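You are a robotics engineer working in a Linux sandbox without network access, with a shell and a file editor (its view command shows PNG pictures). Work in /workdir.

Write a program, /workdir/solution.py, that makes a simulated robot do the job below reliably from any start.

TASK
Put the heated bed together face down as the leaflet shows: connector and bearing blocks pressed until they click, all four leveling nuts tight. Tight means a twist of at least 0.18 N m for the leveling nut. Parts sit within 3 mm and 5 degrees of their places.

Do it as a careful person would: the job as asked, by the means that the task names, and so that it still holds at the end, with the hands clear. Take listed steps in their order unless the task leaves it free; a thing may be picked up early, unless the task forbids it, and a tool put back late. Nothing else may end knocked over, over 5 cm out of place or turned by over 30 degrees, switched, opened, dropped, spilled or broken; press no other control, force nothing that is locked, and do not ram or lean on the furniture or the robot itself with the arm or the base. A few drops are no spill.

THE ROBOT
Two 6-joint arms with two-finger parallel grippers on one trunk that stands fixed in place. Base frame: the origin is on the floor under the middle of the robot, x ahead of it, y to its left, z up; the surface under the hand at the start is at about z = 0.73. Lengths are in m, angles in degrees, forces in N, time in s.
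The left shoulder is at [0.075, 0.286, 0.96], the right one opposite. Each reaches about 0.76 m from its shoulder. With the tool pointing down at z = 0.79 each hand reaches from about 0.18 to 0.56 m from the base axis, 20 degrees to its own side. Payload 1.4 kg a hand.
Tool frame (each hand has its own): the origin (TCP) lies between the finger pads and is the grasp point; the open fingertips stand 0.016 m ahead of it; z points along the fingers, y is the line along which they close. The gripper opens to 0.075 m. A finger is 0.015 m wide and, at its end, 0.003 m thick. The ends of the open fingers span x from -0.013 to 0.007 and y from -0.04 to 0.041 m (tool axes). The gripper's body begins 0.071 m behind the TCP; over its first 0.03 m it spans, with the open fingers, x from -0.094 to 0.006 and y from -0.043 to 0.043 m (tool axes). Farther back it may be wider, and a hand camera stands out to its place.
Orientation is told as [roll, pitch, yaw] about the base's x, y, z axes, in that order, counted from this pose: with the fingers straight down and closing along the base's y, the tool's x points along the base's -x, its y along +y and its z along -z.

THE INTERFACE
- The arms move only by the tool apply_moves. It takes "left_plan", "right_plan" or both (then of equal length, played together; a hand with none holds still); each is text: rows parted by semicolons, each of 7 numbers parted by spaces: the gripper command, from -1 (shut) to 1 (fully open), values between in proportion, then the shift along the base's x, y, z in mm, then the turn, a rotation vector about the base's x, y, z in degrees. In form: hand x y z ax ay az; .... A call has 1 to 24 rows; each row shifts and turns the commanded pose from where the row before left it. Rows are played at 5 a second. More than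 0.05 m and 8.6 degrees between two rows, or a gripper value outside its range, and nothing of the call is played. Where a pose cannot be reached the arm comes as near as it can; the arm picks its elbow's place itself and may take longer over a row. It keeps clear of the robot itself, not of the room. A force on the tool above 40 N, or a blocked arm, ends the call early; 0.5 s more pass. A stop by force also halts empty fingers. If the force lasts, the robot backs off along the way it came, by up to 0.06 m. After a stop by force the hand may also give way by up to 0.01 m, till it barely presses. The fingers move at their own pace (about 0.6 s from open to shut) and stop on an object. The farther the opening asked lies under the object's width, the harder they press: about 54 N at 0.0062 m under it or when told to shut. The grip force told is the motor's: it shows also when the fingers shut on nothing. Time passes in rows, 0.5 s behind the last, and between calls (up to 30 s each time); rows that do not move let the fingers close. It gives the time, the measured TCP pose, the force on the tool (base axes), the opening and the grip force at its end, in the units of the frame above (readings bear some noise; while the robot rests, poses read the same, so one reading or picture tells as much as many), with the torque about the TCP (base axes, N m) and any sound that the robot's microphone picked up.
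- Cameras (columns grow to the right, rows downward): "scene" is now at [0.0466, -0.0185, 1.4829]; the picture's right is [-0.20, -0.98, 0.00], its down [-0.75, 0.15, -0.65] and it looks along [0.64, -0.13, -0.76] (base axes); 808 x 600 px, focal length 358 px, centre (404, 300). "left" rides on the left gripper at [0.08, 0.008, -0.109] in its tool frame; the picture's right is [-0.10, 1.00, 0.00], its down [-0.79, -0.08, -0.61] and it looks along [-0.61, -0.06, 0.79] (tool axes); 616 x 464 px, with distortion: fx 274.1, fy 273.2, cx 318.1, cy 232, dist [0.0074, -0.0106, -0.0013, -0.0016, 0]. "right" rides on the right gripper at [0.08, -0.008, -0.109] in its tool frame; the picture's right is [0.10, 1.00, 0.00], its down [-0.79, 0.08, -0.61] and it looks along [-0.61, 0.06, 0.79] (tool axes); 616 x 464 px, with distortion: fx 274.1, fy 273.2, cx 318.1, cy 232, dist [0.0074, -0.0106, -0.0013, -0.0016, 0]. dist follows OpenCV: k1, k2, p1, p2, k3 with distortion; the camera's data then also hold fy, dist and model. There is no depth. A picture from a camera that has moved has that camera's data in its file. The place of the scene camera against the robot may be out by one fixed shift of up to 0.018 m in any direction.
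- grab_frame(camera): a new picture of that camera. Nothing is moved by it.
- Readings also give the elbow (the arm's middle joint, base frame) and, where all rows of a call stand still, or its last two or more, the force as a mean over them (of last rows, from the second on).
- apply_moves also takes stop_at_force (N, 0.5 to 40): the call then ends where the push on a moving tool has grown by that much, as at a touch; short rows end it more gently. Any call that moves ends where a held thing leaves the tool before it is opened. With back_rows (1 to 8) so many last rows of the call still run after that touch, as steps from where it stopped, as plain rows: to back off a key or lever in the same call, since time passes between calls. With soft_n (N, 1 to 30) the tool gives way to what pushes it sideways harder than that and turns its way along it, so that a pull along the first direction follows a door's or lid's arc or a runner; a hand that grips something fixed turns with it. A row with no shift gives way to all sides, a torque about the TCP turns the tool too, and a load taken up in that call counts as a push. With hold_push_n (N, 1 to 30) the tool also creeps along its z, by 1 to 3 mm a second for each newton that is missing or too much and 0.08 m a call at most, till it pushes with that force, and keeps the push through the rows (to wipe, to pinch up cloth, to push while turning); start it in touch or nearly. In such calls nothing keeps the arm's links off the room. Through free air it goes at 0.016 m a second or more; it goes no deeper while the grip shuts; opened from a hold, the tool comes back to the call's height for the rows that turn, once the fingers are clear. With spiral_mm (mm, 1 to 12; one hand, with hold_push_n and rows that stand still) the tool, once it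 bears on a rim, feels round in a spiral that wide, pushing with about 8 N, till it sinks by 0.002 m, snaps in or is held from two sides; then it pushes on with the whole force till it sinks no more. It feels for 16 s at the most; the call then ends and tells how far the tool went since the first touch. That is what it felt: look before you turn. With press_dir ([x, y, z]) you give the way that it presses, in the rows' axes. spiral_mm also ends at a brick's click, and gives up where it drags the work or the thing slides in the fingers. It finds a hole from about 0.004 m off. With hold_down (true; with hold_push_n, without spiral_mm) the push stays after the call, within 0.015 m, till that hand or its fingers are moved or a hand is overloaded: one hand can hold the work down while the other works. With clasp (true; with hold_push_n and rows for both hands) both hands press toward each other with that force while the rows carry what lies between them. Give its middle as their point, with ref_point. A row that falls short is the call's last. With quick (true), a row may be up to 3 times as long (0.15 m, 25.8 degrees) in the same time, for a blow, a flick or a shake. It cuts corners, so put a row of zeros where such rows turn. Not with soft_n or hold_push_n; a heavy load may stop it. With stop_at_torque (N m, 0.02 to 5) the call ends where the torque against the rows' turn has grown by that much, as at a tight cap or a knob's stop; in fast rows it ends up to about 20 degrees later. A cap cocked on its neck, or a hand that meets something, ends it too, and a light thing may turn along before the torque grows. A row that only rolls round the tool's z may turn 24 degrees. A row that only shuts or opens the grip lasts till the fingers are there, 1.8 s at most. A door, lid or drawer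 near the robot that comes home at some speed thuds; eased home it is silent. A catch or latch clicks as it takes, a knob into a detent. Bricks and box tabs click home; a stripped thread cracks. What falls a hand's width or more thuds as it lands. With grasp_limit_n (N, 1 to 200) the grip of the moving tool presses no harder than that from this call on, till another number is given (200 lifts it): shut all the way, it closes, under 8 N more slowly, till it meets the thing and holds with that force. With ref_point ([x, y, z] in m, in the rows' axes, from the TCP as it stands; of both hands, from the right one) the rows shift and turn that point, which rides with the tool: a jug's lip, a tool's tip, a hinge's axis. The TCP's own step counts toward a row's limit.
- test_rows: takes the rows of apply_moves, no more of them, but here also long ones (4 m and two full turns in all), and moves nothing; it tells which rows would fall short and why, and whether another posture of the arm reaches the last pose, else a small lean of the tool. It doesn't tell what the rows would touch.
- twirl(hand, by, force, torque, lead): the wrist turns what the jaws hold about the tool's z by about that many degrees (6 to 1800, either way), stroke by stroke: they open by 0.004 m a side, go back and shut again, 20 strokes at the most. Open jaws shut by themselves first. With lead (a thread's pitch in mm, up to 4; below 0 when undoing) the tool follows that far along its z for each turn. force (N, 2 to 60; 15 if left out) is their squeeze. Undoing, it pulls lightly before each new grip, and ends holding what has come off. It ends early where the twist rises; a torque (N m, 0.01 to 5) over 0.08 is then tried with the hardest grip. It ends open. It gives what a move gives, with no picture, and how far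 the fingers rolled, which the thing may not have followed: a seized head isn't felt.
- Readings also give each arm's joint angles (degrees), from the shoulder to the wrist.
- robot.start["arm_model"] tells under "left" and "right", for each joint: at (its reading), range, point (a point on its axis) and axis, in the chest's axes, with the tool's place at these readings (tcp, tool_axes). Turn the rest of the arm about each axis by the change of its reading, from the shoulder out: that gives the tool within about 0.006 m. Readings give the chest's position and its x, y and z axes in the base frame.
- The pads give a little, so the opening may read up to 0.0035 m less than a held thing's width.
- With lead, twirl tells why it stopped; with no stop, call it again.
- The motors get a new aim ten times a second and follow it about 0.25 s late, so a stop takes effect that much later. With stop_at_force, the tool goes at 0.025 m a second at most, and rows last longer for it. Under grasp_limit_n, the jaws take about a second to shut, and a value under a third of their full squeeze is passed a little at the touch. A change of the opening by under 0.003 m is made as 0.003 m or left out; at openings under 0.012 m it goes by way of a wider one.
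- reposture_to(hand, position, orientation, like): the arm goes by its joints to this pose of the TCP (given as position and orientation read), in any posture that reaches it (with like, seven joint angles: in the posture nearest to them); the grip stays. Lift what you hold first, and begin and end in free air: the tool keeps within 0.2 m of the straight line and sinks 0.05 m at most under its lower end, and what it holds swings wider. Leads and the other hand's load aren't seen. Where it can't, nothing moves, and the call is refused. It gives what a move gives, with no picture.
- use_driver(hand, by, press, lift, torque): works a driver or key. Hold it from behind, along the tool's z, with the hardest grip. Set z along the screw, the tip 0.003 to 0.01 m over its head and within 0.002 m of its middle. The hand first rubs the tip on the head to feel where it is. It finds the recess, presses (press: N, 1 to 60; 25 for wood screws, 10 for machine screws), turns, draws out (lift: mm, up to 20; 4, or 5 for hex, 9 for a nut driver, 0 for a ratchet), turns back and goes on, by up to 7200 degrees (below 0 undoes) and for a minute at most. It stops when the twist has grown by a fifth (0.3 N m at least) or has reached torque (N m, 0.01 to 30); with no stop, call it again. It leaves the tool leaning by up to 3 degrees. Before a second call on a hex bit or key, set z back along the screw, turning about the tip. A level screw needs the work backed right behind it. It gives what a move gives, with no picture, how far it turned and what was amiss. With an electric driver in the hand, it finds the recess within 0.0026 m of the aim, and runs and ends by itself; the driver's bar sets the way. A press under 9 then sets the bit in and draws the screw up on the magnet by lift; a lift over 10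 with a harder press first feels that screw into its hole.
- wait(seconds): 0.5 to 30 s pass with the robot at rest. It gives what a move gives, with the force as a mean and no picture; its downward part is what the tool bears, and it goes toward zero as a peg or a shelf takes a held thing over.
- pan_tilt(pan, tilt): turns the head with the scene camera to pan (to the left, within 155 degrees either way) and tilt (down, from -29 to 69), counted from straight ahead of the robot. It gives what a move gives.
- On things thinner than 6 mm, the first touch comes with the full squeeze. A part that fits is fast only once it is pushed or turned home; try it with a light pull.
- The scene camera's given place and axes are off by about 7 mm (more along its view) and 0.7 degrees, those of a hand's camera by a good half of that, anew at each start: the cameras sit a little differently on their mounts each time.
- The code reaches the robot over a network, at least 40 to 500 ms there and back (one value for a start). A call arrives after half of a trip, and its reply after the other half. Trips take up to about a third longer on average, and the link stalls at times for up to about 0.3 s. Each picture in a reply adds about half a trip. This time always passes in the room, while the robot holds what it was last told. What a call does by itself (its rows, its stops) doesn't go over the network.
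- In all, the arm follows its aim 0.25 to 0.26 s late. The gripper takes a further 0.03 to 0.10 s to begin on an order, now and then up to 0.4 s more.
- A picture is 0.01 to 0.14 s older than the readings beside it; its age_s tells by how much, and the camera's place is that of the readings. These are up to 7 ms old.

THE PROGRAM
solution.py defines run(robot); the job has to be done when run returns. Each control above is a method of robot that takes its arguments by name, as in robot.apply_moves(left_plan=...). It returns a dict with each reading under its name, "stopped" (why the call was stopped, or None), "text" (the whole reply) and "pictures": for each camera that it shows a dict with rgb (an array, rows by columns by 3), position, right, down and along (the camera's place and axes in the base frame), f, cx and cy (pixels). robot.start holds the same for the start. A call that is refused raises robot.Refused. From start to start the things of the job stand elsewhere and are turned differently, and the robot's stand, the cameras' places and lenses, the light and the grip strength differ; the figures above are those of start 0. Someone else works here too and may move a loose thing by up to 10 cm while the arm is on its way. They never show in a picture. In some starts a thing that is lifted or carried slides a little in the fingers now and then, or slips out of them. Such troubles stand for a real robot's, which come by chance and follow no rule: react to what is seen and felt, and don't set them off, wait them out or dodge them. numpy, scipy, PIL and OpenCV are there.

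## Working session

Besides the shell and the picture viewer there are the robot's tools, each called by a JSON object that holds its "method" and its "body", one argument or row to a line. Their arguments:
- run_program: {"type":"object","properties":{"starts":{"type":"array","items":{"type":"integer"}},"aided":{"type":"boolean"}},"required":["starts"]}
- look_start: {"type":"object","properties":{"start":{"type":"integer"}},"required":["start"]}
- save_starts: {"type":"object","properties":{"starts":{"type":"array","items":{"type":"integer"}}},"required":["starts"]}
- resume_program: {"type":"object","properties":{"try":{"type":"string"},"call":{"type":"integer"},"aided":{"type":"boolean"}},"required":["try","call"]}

Start 0 reads:
time: 0.0
left_position: [0.2605, 0.0739, 1.0154]
left_orientation: [-0.9, 0.0, -0.6]
left_force: [-0.4, -0.5, -0.1]
left_wrist_torque: [0.0, 0.01, 0.0]
left_opening: 0.075
left_grip_force: 0.1
left_joint angles: [42.5, 13.5, 0.0, 81.4, 84.5, 89.3, 41.9]
left_elbow: [0.12, 0.2449, 1.2171]
right_position: [0.3244, -0.2246, 0.9567]
right_orientation: [0.6, -0.2, 0.1]
right_force: [-0.3, -0.5, 0.3]
right_wrist_torque: [0.0, -0.01, -0.01]
right_opening: 0.075
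right_grip_force: 0.1
right_joint angles: [13.5, 9.8, 0.0, 99.2, 70.7, 89.5, 13.4]
right_elbow: [0.1229, -0.2848, 1.22]
chest position: [-0.0001, -0.0001, 0.96]
chest axes: [[1.0, -0.0004, 0.0], [0.0004, 1.0, 0.0], [0.0, 0.0, 1.0]]
head pan, tilt: [-11.3, 49.5]
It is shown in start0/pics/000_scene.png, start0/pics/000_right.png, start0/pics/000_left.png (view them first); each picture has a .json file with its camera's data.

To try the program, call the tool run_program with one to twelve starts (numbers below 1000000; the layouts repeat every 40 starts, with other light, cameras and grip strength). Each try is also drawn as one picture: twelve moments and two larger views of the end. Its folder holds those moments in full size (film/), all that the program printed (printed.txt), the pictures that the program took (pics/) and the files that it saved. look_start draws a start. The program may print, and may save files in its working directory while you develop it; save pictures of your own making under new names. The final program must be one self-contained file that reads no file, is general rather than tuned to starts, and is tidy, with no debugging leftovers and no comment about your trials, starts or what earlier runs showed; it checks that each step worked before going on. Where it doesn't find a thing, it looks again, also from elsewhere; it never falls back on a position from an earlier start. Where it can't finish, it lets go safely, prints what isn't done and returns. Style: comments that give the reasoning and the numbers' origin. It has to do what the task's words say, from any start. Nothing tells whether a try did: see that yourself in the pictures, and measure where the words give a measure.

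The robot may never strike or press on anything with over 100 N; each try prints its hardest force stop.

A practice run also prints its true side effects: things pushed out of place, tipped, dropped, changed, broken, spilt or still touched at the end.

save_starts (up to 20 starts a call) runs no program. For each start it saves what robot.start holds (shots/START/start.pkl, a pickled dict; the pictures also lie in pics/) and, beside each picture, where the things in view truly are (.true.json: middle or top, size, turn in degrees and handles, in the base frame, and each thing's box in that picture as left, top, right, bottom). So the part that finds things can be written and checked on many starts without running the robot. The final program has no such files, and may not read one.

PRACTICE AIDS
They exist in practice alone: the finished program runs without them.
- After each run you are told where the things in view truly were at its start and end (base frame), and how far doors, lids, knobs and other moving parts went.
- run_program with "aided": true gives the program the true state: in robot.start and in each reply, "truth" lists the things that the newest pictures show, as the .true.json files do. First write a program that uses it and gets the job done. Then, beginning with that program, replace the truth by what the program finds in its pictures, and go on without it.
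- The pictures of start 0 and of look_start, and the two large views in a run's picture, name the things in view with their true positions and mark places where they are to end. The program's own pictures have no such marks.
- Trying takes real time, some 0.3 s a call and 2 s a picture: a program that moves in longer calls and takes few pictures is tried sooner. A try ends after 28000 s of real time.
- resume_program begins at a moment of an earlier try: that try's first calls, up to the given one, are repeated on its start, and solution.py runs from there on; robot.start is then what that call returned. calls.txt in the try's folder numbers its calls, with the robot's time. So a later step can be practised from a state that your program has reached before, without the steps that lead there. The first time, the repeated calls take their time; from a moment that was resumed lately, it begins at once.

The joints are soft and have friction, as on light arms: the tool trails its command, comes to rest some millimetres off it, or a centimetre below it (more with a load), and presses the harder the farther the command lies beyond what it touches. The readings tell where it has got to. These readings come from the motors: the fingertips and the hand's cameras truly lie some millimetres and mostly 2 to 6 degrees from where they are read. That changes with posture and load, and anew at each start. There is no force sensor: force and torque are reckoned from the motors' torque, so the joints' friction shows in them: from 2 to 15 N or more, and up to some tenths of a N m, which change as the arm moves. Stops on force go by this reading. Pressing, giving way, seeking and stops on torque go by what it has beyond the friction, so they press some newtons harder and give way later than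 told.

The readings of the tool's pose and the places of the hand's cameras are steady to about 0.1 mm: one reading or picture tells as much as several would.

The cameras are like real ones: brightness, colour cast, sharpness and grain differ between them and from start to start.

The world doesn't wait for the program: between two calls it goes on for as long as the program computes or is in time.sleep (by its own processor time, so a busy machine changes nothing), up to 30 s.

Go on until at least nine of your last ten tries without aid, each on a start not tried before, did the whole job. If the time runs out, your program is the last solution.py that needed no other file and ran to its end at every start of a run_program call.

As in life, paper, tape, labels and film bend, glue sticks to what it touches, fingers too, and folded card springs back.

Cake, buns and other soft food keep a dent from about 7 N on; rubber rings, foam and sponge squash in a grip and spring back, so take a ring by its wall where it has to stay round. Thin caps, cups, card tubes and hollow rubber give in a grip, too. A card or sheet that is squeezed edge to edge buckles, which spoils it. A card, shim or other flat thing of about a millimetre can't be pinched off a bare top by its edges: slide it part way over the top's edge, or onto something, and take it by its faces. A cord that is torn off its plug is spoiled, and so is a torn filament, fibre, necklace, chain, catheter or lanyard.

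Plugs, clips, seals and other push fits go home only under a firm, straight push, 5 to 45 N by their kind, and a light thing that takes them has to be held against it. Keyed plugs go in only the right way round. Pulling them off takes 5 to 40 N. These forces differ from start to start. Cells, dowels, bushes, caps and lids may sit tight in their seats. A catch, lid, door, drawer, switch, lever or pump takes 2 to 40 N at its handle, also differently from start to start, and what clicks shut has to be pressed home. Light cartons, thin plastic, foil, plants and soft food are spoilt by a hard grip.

```bash
cd /workdir; ls -laR . | head -50; nproc; free -g; python3 -c "import cv2, scipy, numpy; print(cv2.__version__, scipy.__version__, numpy.__version__)"
```

```text
.:
total 16
drwxr-xr-x  4 agent agent 4096 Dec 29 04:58 .
drwxr-xr-x 22 root  root  4096 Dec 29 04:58 ..
drwxr-xr-x  2 agent agent 4096 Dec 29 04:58 pics
drwxr-xr-x  3 agent agent 4096 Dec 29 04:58 start0

./pics:
total 8
drwxr-xr-x 2 agent agent 4096 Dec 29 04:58 .
drwxr-xr-x 4 agent agent 4096 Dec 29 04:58 ..

./start0:
total 12
drwxr-xr-x 3 agent agent 4096 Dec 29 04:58 .
drwxr-xr-x 4 agent agent 4096 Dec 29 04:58 ..
drwxr-xr-x 2 agent agent 4096 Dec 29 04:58 pics

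./start0/pics:
total 1596
drwxr-xr-x 2 agent agent   4096 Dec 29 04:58 .
drwxr-xr-x 3 agent agent   4096 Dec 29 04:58 ..
-rw-r--r-- 1 agent agent    280 Jan  1  1970 000_left.json
-rw-r--r-- 1 agent agent 443260 Jan  1  1970 000_left.png
-rw-r--r-- 1 agent agent    276 Jan  1  1970 000_right.json
-rw-r--r-- 1 agent agent 410739 Jan  1  1970 000_right.png
-rw-r--r-- 1 agent agent    200 Jan  1  1970 000_scene.json
-rw-r--r-- 1 agent agent 750747 Jan  1  1970 000_scene.png
2
               total        used        free      shared  buff/cache   available
Mem:               3           0           3           0           0           3
Swap:              0           0           0
4.12.0 1.16.1 2.3.5
```

View /workdir/start0/pics/000_scene.png

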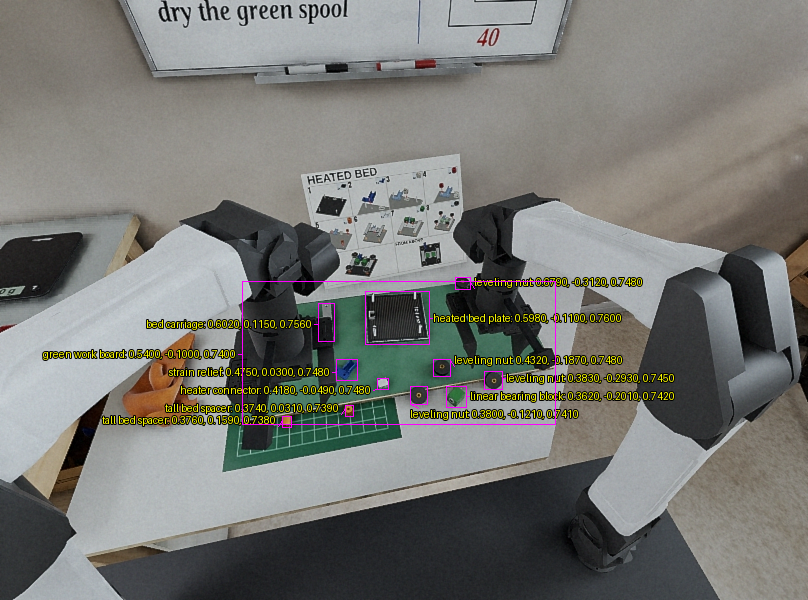

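View /workdir/start0/pics/000_right.png

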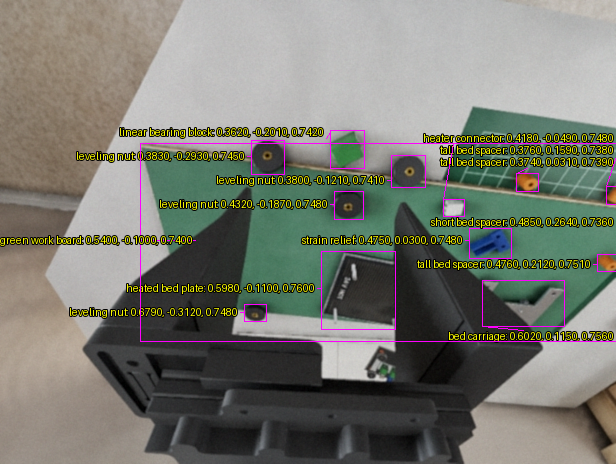

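View /workdir/start0/pics/000_left.png

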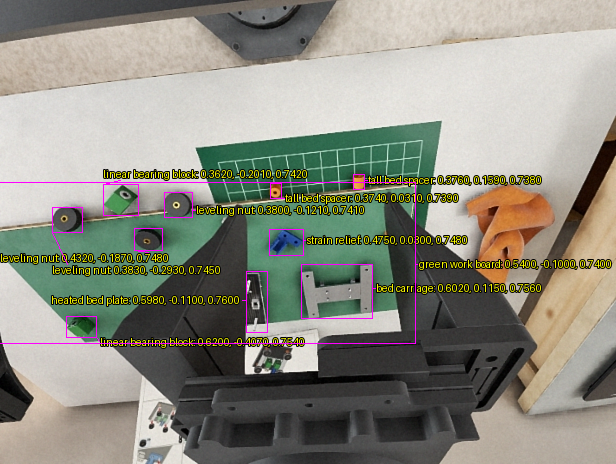

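```bash
cd /workdir; cat start0/pics/*.json
```

```text
{"position": [0.1811, 0.0851, 1.1247], "right": [0.1091, 0.9939, -0.0139], "down": [0.7869, -0.0778, 0.6122], "along": [0.6074, -0.0778, -0.7906], "f": 274.1, "cx": 318.1, "cy": 232.0, "fy": 273.2, "dist": [0.0074, -0.0106, -0.0013, -0.0016, 0], "model": "radial", "age_s": 0.031}{"position": [0.2444, -0.2341, 1.0659], "right": [-0.0993, 0.995, 0.0113], "down": [0.7849, 0.0713, 0.6154], "along": [0.6116, 0.07, -0.7881], "f": 274.1, "cx": 318.1, "cy": 232.0, "fy": 273.2, "dist": [0.0074, -0.0106, -0.0013, -0.0016, 0], "model": "radial", "age_s": 0.044}{"position": [0.0466, -0.0185, 1.4829], "right": [-0.1961, -0.9806, 0.0], "down": [-0.7459, 0.1492, -0.6492], "along": [0.6366, -0.1273, -0.7606], "f": 358.3, "cx": 404.0, "cy": 300.0, "age_s": 0.046}
```

{"method": "save_starts", "body": {
  "starts": [0,1,2,3,4,5,6,7,8,9,10,11,12,13,14,15,16,17,18,19]
}}

```text
shots/0: start.pkl, pics/000_scene.true.json, pics/000_right.true.json, pics/000_left.true.json
shots/1: start.pkl, pics/000_scene.true.json, pics/000_right.true.json, pics/000_left.true.json
shots/2: start.pkl, pics/000_scene.true.json, pics/000_right.true.json, pics/000_left.true.json
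shots/3: start.pkl, pics/000_scene.true.json, pics/000_right.true.json, pics/000_left.true.json
shots/4: start.pkl, pics/000_scene.true.json, pics/000_right.true.json, pics/000_left.true.json
shots/5: start.pkl, pics/000_scene.true.json, pics/000_right.true.json, pics/000_left.true.json
shots/6: start.pkl, pics/000_scene.true.json, pics/000_right.true.json, pics/000_left.true.json
shots/7: start.pkl, pics/000_scene.true.json, pics/000_right.true.json, pics/000_left.true.json
shots/8: start.pkl, pics/000_scene.true.json, pics/000_right.true.json, pics/000_left.true.json
shots/9: start.pkl, pics/000_scene.true.json, pics/000_right.true.json, pics/000_left.true.json
shots/10: start.pkl, pics/000_scene.true.json, pics/000_right.true.json, pics/000_left.true.json
shots/11: start.pkl, pics/000_scene.true.json, pics/000_right.true.json, pics/000_left.true.json
shots/12: start.pkl, pics/000_scene.true.json, pics/000_right.true.json, pics/000_left.true.json
shots/13: start.pkl, pics/000_scene.true.json, pics/000_right.true.json, pics/000_left.true.json
shots/14: start.pkl, pics/000_scene.true.json, pics/000_right.true.json, pics/000_left.true.json
shots/15: start.pkl, pics/000_scene.true.json, pics/000_right.true.json, pics/000_left.true.json
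shots/16: start.pkl, pics/000_scene.true.json, pics/000_right.true.json, pics/000_left.true.json
shots/17: start.pkl, pics/000_scene.true.json, pics/000_right.true.json, pics/000_left.true.json
shots/18: start.pkl, pics/000_scene.true.json, pics/000_right.true.json, pics/000_left.true.json
shots/19: start.pkl, pics/000_scene.true.json, pics/000_right.true.json, pics/000_left.true.json
```

```bash
cd /workdir; ls -R shots/0; cat shots/0/pics/000_scene.true.json; echo; python3 -c "
import pickle
d=pickle.load(open('shots/0/start.pkl','rb'))
for k,v in d.items():
    if k=='pictures':
        for c,p in v.items(): print(c,{a:(b if a!='rgb' else b.shape) for a,b in p.items()})
    else: print(k,':',v)
"
```

```text
shots/0:
pics
start.pkl

shots/0/pics:
000_left.json
000_left.png
000_left.true.json
000_right.json
000_right.png
000_right.true.json
000_scene.json
000_scene.png
000_scene.true.json
{"time_s": 0.0, "things": [{"name": "heated bed plate", "centre": [0.598, -0.11, 0.76], "size": [0.15, 0.15, 0.037], "yaw": -6.0, "tilt": 0, "foot_top_z": [0.742, 0.779], "box": [365, 291, 429, 344]}, {"name": "strain relief", "centre": [0.475, 0.03, 0.748], "size": [0.041, 0.046, 0.013], "yaw": -134.0, "tilt": 0, "foot_top_z": [0.742, 0.755], "box": [336, 359, 357, 380]}, {"name": "tall bed spacer", "centre": [0.476, 0.212, 0.751], "size": [0.016, 0.016, 0.018], "yaw": 104.0, "tilt": 0, "foot_top_z": [0.742, 0.76]}, {"name": "tall bed spacer", "centre": [0.374, 0.031, 0.739], "size": [0.016, 0.016, 0.018], "yaw": -106.0, "tilt": 0, "foot_top_z": [0.73, 0.748], "box": [345, 405, 353, 416]}, {"name": "short bed spacer", "centre": [0.485, 0.264, 0.736], "size": [0.016, 0.016, 0.013], "yaw": -133.0, "tilt": 0, "foot_top_z": [0.73, 0.743]}, {"name": "tall bed spacer", "centre": [0.376,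 0.159, 0.738], "size": [0.016, 0.016, 0.018], "yaw": 90.0, "tilt": 90, "foot_top_z": [0.727, 0.749], "box": [282, 416, 291, 427]}, {"name": "bed carriage", "centre": [0.602, 0.115, 0.756], "size": [0.132, 0.132, 0.01], "yaw": -90.0, "tilt": 0, "foot_top_z": [0.751, 0.761], "box": [318, 303, 334, 341]}, {"name": "heater connector", "centre": [0.418, -0.049, 0.748], "size": [0.018, 0.012, 0.02], "yaw": 10.0, "tilt": 90, "foot_top_z": [0.742, 0.754], "box": [377, 378, 388, 389]}, {"name": "linear bearing block", "centre": [0.362, -0.201, 0.742], "size": [0.026, 0.032, 0.025], "yaw": 34.0, "tilt": 0, "foot_top_z": [0.73, 0.755], "box": [446, 386, 466, 407]}, {"name": "linear bearing block", "centre": [0.62, -0.407, 0.754], "size": [0.026, 0.032, 0.025], "yaw": -81.0, "tilt": 0, "foot_top_z": [0.742, 0.767]}, {"name": "leveling nut", "centre": [0.432, -0.187, 0.748], "size": [0.038, 0.038, 0.013], "yaw": -42.0, "tilt": 0, "foot_top_z": [0.742, 0.755], "box": [433, 359, 450, 376]}, {"name": "leveling nut", "centre": [0.383, -0.293, 0.745], "size": [0.038, 0.038, 0.013], "yaw": 167.0, "tilt": 40, "foot_top_z": [0.726, 0.764], "box": [484, 371, 502, 389]}, {"name": "leveling nut", "centre": [0.38, -0.121, 0.741], "size": [0.038, 0.038, 0.013], "yaw": 99.0, "tilt": 25, "foot_top_z": [0.726, 0.757], "box": [410, 386, 427, 404]}, {"name": "leveling nut", "centre": [0.679, -0.312, 0.748], "size": [0.038, 0.038, 0.013], "yaw": 178.0, "tilt": 0, "foot_top_z": [0.742, 0.755], "box": [455, 277, 470, 289]}, {"name": "green work board", "centre": [0.54, -0.1, 0.74], "size": [0.7, 0.3, 0.021], "yaw": -90.0, "tilt": 0, "foot_top_z": [0.73, 0.751], "box": [242, 281, 555, 424]}]}
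stopped : None
text : time: 0.0
left_position: [0.2605, 0.0739, 1.0154]
left_orientation: [-0.9, 0.0, -0.6]
left_force: [-0.4, -0.5, -0.1]
left_wrist_torque: [0.0, 0.01, 0.0]
left_opening: 0.075
left_grip_force: 0.1
left_joint angles: [42.5, 13.5, 0.0, 81.4, 84.5, 89.3, 41.9]
left_elbow: [0.12, 0.2449, 1.2171]
right_position: [0.3244, -0.2246, 0.9567]
right_orientation: [0.6, -0.2, 0.1]
right_force: [-0.3, -0.5, 0.3]
right_wrist_torque: [0.0, -0.01, -0.01]
right_opening: 0.075
right_grip_force: 0.1
right_joint angles: [13.5, 9.8, 0.0, 99.2, 70.7, 89.5, 13.4]
right_elbow: [0.1229, -0.2848, 1.22]
chest position: [-0.0001, -0.0001, 0.96]
chest axes: [[1.0, -0.0004, 0.0], [0.0004, 1.0, 0.0], [0.0, 0.0, 1.0]]
head pan, tilt: [-11.3, 49.5]
time : 0.0
left_position : [0.2605, 0.0739, 1.0154]
left_orientation : [-0.9, 0.0, -0.6]
left_force : [-0.4, -0.5, -0.1]
left_wrist_torque : [0.0, 0.01, 0.0]
left_opening : 0.075
left_grip_force : 0.1
left_joint angles : [42.5, 13.5, 0.0, 81.4, 84.5, 89.3, 41.9]
left_elbow : [0.12, 0.2449, 1.2171]
right_position : [0.3244, -0.2246, 0.9567]
right_orientation : [0.6, -0.2, 0.1]
right_force : [-0.3, -0.5, 0.3]
right_wrist_torque : [0.0, -0.01, -0.01]
right_opening : 0.075
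right_grip_force : 0.1
right_joint angles : [13.5, 9.8, 0.0, 99.2, 70.7, 89.5, 13.4]
right_elbow : [0.1229, -0.2848, 1.22]
chest position : [-0.0001, -0.0001, 0.96]
chest axes : [[1.0, -0.0004, 0.0], [0.0004, 1.0, 0.0], [0.0, 0.0, 1.0]]
head pan, tilt : [-11.3, 49.5]
scene {'position': array([ 0.0466, -0.0185,  1.4829]), 'right': array([-0.1961, -0.9806,  0.    ]), 'down': array([-0.7459,  0.1492, -0.6492]), 'along': array([ 0.6366, -0.1273, -0.7606]), 'f': 358.3, 'cx': 404.0, 'cy': 300.0, 'age_s': 0.046, 'rgb': (600, 808, 3)}
right {'position': array([ 0.2444, -0.2341,  1.0659]), 'right': array([-0.0993,  0.995 ,  0.0113]), 'down': array([0.7849, 0.0713, 0.6154]), 'along': array([ 0.6116,  0.07  , -0.7881]), 'f': 274.1, 'cx': 318.1, 'cy': 232.0, 'fy': 273.2, 'dist': array([ 0.0074, -0.0106, -0.0013, -0.0016,  0.    ]), 'model': 'radial', 'age_s': 0.044, 'rgb': (464, 616, 3)}
left {'position': array([0.1811, 0.0851, 1.1247]), 'right': array([ 0.1091,  0.9939, -0.0139]), 'down': array([ 0.7869, -0.0778,  0.6122]), 'along': array([ 0.6074, -0.0778, -0.7906]), 'f': 274.1, 'cx': 318.1, 'cy': 232.0, 'fy': 273.2, 'dist': array([ 0.0074, -0.0106, -0.0013, -0.0016,  0.    ]), 'model': 'radial', 'age_s': 0.031, 'rgb': (464, 616, 3)}
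arm_model : {'left': {'at': [42.46, 13.52, 0.0, 81.36, 84.55, 89.32, 41.88], 'range': [[-148.0, 173.0], [-88.0, 118.0], [0.0, 0.0], [2.0, 175.0], [-88.0, 88.0], [2.0, 178.0], [-118.0, 118.0]], 'point': [[0.06, 0.3, -0.0409], [0.0747, 0.2865, 0.0], [0.0747, 0.2865, 0.0], [0.1203, 0.2448, 0.2567], [0.3041, 0.0766, 0.2956], [0.3338, 0.0494, 0.222], [0.3047, 0.0756, 0.1863]], 'axis': [[0.0, 0.0, -1.0], [0.6751, 0.7378, 0.0], [0.0, 0.0, 0.0], [0.6751, 0.7378, 0.0], [0.6751, 0.7378, 0.0], [0.7377, -0.675, 0.01], [0.0007, 0.0156, 0.9999]], 'slides': [False, False, False, False, False, False, False], 'tcp': [0.2606, 0.074, 0.0554], 'tool_axes': [[-0.9999, 0.0102, 0.0005], [0.0102, 0.9998, -0.0156], [-0.0007, -0.0156, -0.9999]]}, 'right': {'at': [13.53, 9.79, 0.0, 99.2, 70.66, 89.47, 13.36], 'range': [[-148.0, 173.0], [-88.0, 118.0], [0.0, 0.0], [2.0, 175.0], [-88.0, 88.0], [2.0, 178.0], [-118.0, 118.0]], 'point': [[0.06, -0.3, -0.0409], [0.0794, -0.2953, 0.0], [0.0794, -0.2953, 0.0], [0.1231, -0.2848, 0.2602], [0.3673, -0.226, 0.2372], [0.4062, -0.2167, 0.1634], [0.3679, -0.2256, 0.1279]], 'axis': [[0.0, 0.0, 1.0], [-0.2339, 0.9723, 0.0], [0.0, 0.0, 0.0], [-0.2339, 0.9723, 0.0], [-0.2339, 0.9723, 0.0], [-0.9723, -0.2339, -0.006], [0.0037, 0.0103, -0.9999]], 'slides': [False, False, False, False, False, False, False], 'tcp': [0.3244, -0.2244, -0.0033], 'tool_axes': [[-1.0, -0.0029, -0.0037], [-0.0029, 0.9999, 0.0103], [0.0037, 0.0103, -0.9999]]}}
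```

{"method": "save_starts", "body": {
  "starts": [20,21,22,23,24,25,26,27,28,29,30,31,32,33,34,35,36,37,38,39]
}}

```text
shots/20: start.pkl, pics/000_scene.true.json, pics/000_right.true.json, pics/000_left.true.json
shots/21: start.pkl, pics/000_scene.true.json, pics/000_right.true.json, pics/000_left.true.json
shots/22: start.pkl, pics/000_scene.true.json, pics/000_right.true.json, pics/000_left.true.json
shots/23: start.pkl, pics/000_scene.true.json, pics/000_right.true.json, pics/000_left.true.json
shots/24: start.pkl, pics/000_scene.true.json, pics/000_right.true.json, pics/000_left.true.json
shots/25: start.pkl, pics/000_scene.true.json, pics/000_right.true.json, pics/000_left.true.json
shots/26: start.pkl, pics/000_scene.true.json, pics/000_right.true.json, pics/000_left.true.json
shots/27: start.pkl, pics/000_scene.true.json, pics/000_right.true.json, pics/000_left.true.json
shots/28: start.pkl, pics/000_scene.true.json, pics/000_right.true.json, pics/000_left.true.json
shots/29: start.pkl, pics/000_scene.true.json, pics/000_right.true.json, pics/000_left.true.json
shots/30: start.pkl, pics/000_scene.true.json, pics/000_right.true.json, pics/000_left.true.json
shots/31: start.pkl, pics/000_scene.true.json, pics/000_right.true.json, pics/000_left.true.json
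shots/32: start.pkl, pics/000_scene.true.json, pics/000_right.true.json, pics/000_left.true.json
shots/33: start.pkl, pics/000_scene.true.json, pics/000_right.true.json, pics/000_left.true.json
shots/34: start.pkl, pics/000_scene.true.json, pics/000_right.true.json, pics/000_left.true.json
shots/35: start.pkl, pics/000_scene.true.json, pics/000_right.true.json, pics/000_left.true.json
shots/36: start.pkl, pics/000_scene.true.json, pics/000_right.true.json, pics/000_left.true.json
shots/37: start.pkl, pics/000_scene.true.json, pics/000_right.true.json, pics/000_left.true.json
shots/38: start.pkl, pics/000_scene.true.json, pics/000_right.true.json, pics/000_left.true.json
shots/39: start.pkl, pics/000_scene.true.json, pics/000_right.true.json, pics/000_left.true.json
```

```bash
cd /workdir; mkdir -p tmp; python3 -c "
from PIL import Image
im=Image.open('shots/0/pics/000_scene.png')
im.crop((290,140,490,300)).resize((1200,960),Image.LANCZOS).save('tmp/a.png')
ims=[Image.open(f'shots/{i}/pics/000_scene.png') for i in range(1,7)]
W=Image.new('RGB',(808*2,600*3))
for i,m in enumerate(ims): W.paste(m,((i%2)*808,(i//2)*600))
W.save('tmp/b.png')
"
```

```text
(no output)
```

View /workdir/tmp/a.png

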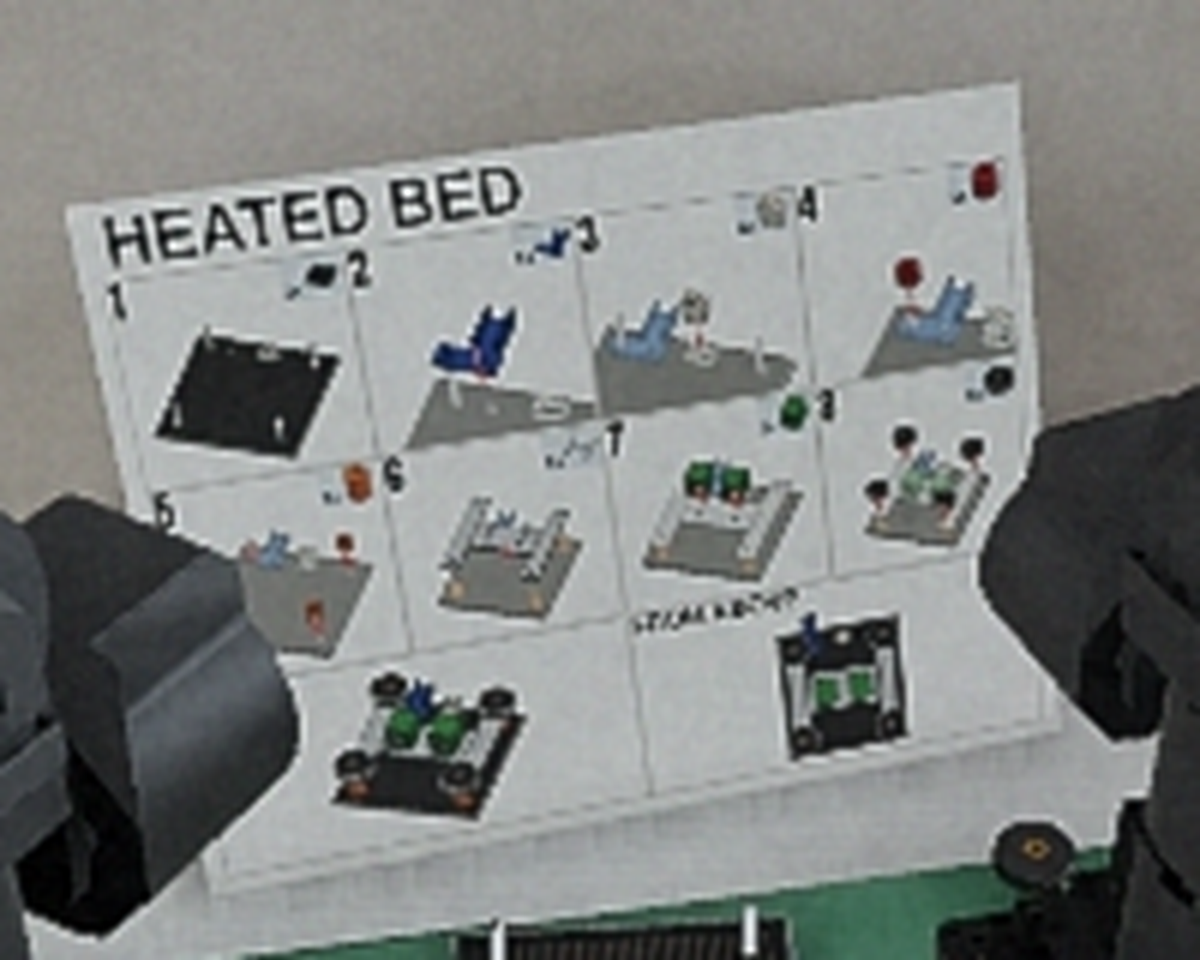

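View /workdir/tmp/b.png

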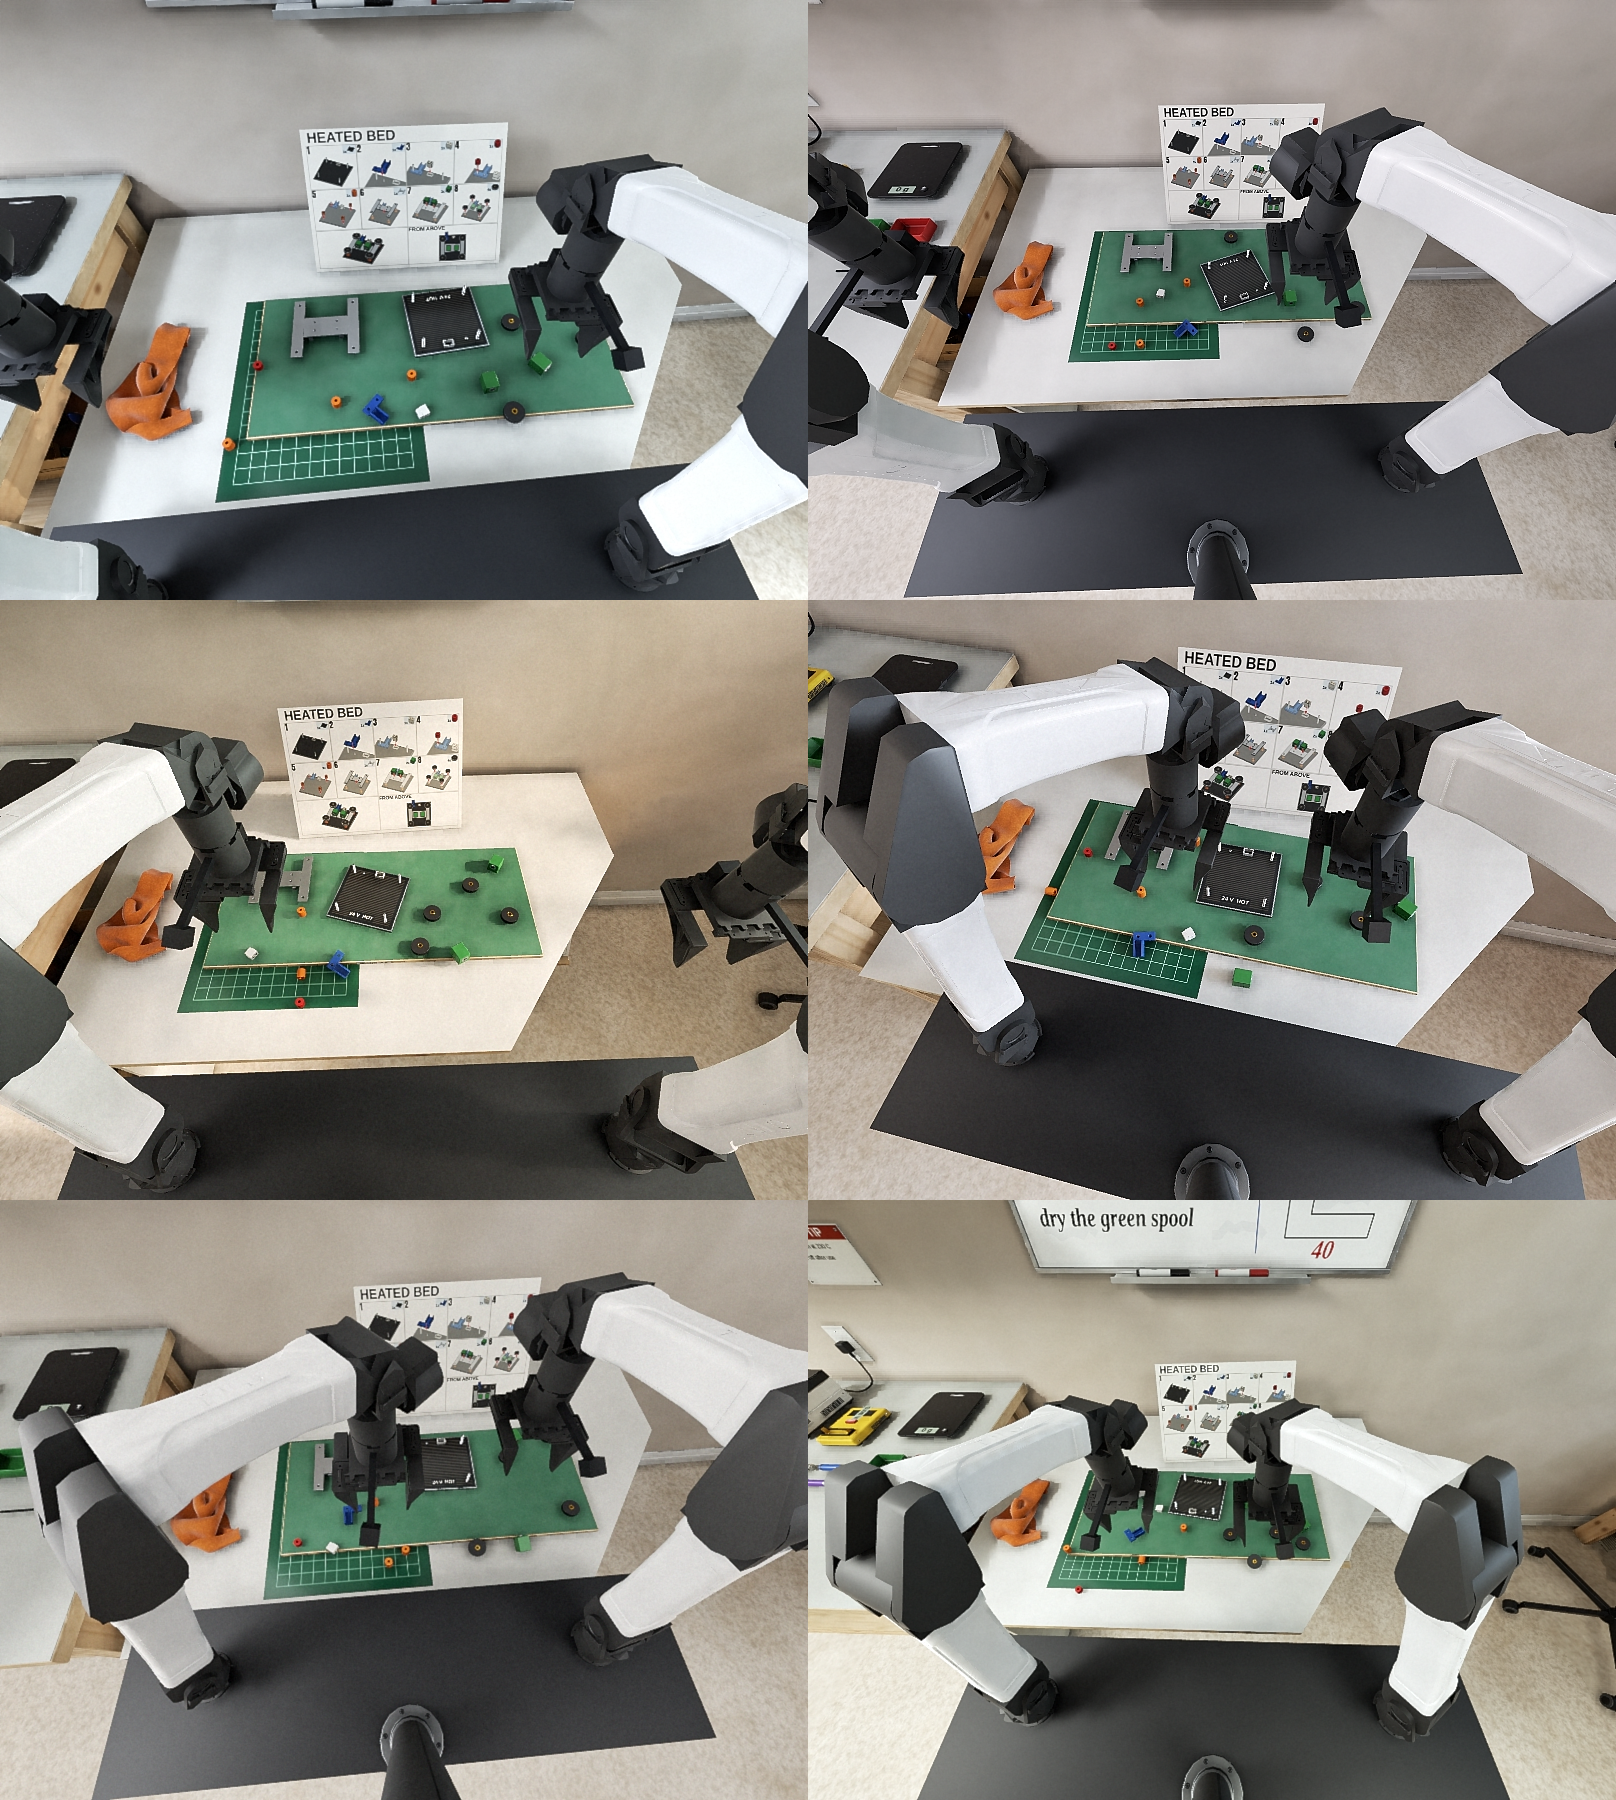

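```bash
cd /workdir; cat > tmp/tab.py <<'E'
import json,glob,collections
allr=collections.defaultdict(list)
for s in range(40):
    th={}
    for c in ('scene','left','right'):
        for t in json.load(open(f'shots/{s}/pics/000_{c}.true.json'))['things']:
            th[(t['name'],tuple(t['centre']))]=t
    for (n,c),t in th.items(): allr[n].append((s,c,t['yaw'],t['tilt'],t['foot_top_z'],t['size'],{k:v for k,v in t.items() if k not in('name','centre','size','yaw','tilt','foot_top_z','box')}))
for n,v in allr.items():
    print('==',n,len(v),v[0][5])
    if n in ('heated bed plate','bed carriage','green work board','strain relief','heater connector'):
        for r in v: print('  ',r[0],r[1],r[2],r[3],r[4],r[6] or '')
E
python3 tmp/tab.py
```

```text
Traceback (most recent call last):
  File "/workdir/tmp/tab.py", line 8, in <module>
    for (n,c),t in th.items(): allr[n].append((s,c,t['yaw'],t['tilt'],t['foot_top_z'],t['size'],{k:v for k,v in t.items() if k not in('name','centre','size','yaw','tilt','foot_top_z','box')}))
                                                   ~^^^^^^^
KeyError: 'yaw'
```

{"method": "look_start", "body": {
  "start": 3
}}

```text
time: 0.0
left_position: [0.3324, 0.2159, 0.9954]
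left_orientation: [0.6, -0.4, -0.3]
left_force: [-0.2, -0.1, -0.6]
left_wrist_torque: [0.01, 0.02, -0.01]
left_opening: 0.075
left_grip_force: 0.1
left_joint angles: [15.2, 11.9, 0.0, 87.8, 80.0, 90.7, 15.0]
left_elbow: [0.1319, 0.28, 1.2181]
right_position: [0.2753, -0.4409, 0.9556]
right_orientation: [0.3, 1.0, -0.6]
right_force: [0.5, -0.5, -0.5]
right_wrist_torque: [-0.02, -0.02, -0.02]
right_opening: 0.075
right_grip_force: 0.0
right_joint angles: [-28.4, 6.3, 0.0, 103.7, 71.0, 90.2, -27.8]
right_elbow: [0.1031, -0.323, 1.222]
chest position: [-0.0001, 0.0001, 0.96]
chest axes: [[1.0, -0.0004, 0.0], [0.0004, 1.0, 0.0], [0.0, 0.0, 1.0]]
head pan, tilt: [-1.2, 56.2]
pictures: runs/003_start3/pics/000_scene.png, runs/003_start3/pics/000_right.png, runs/003_start3/pics/000_left.png
```

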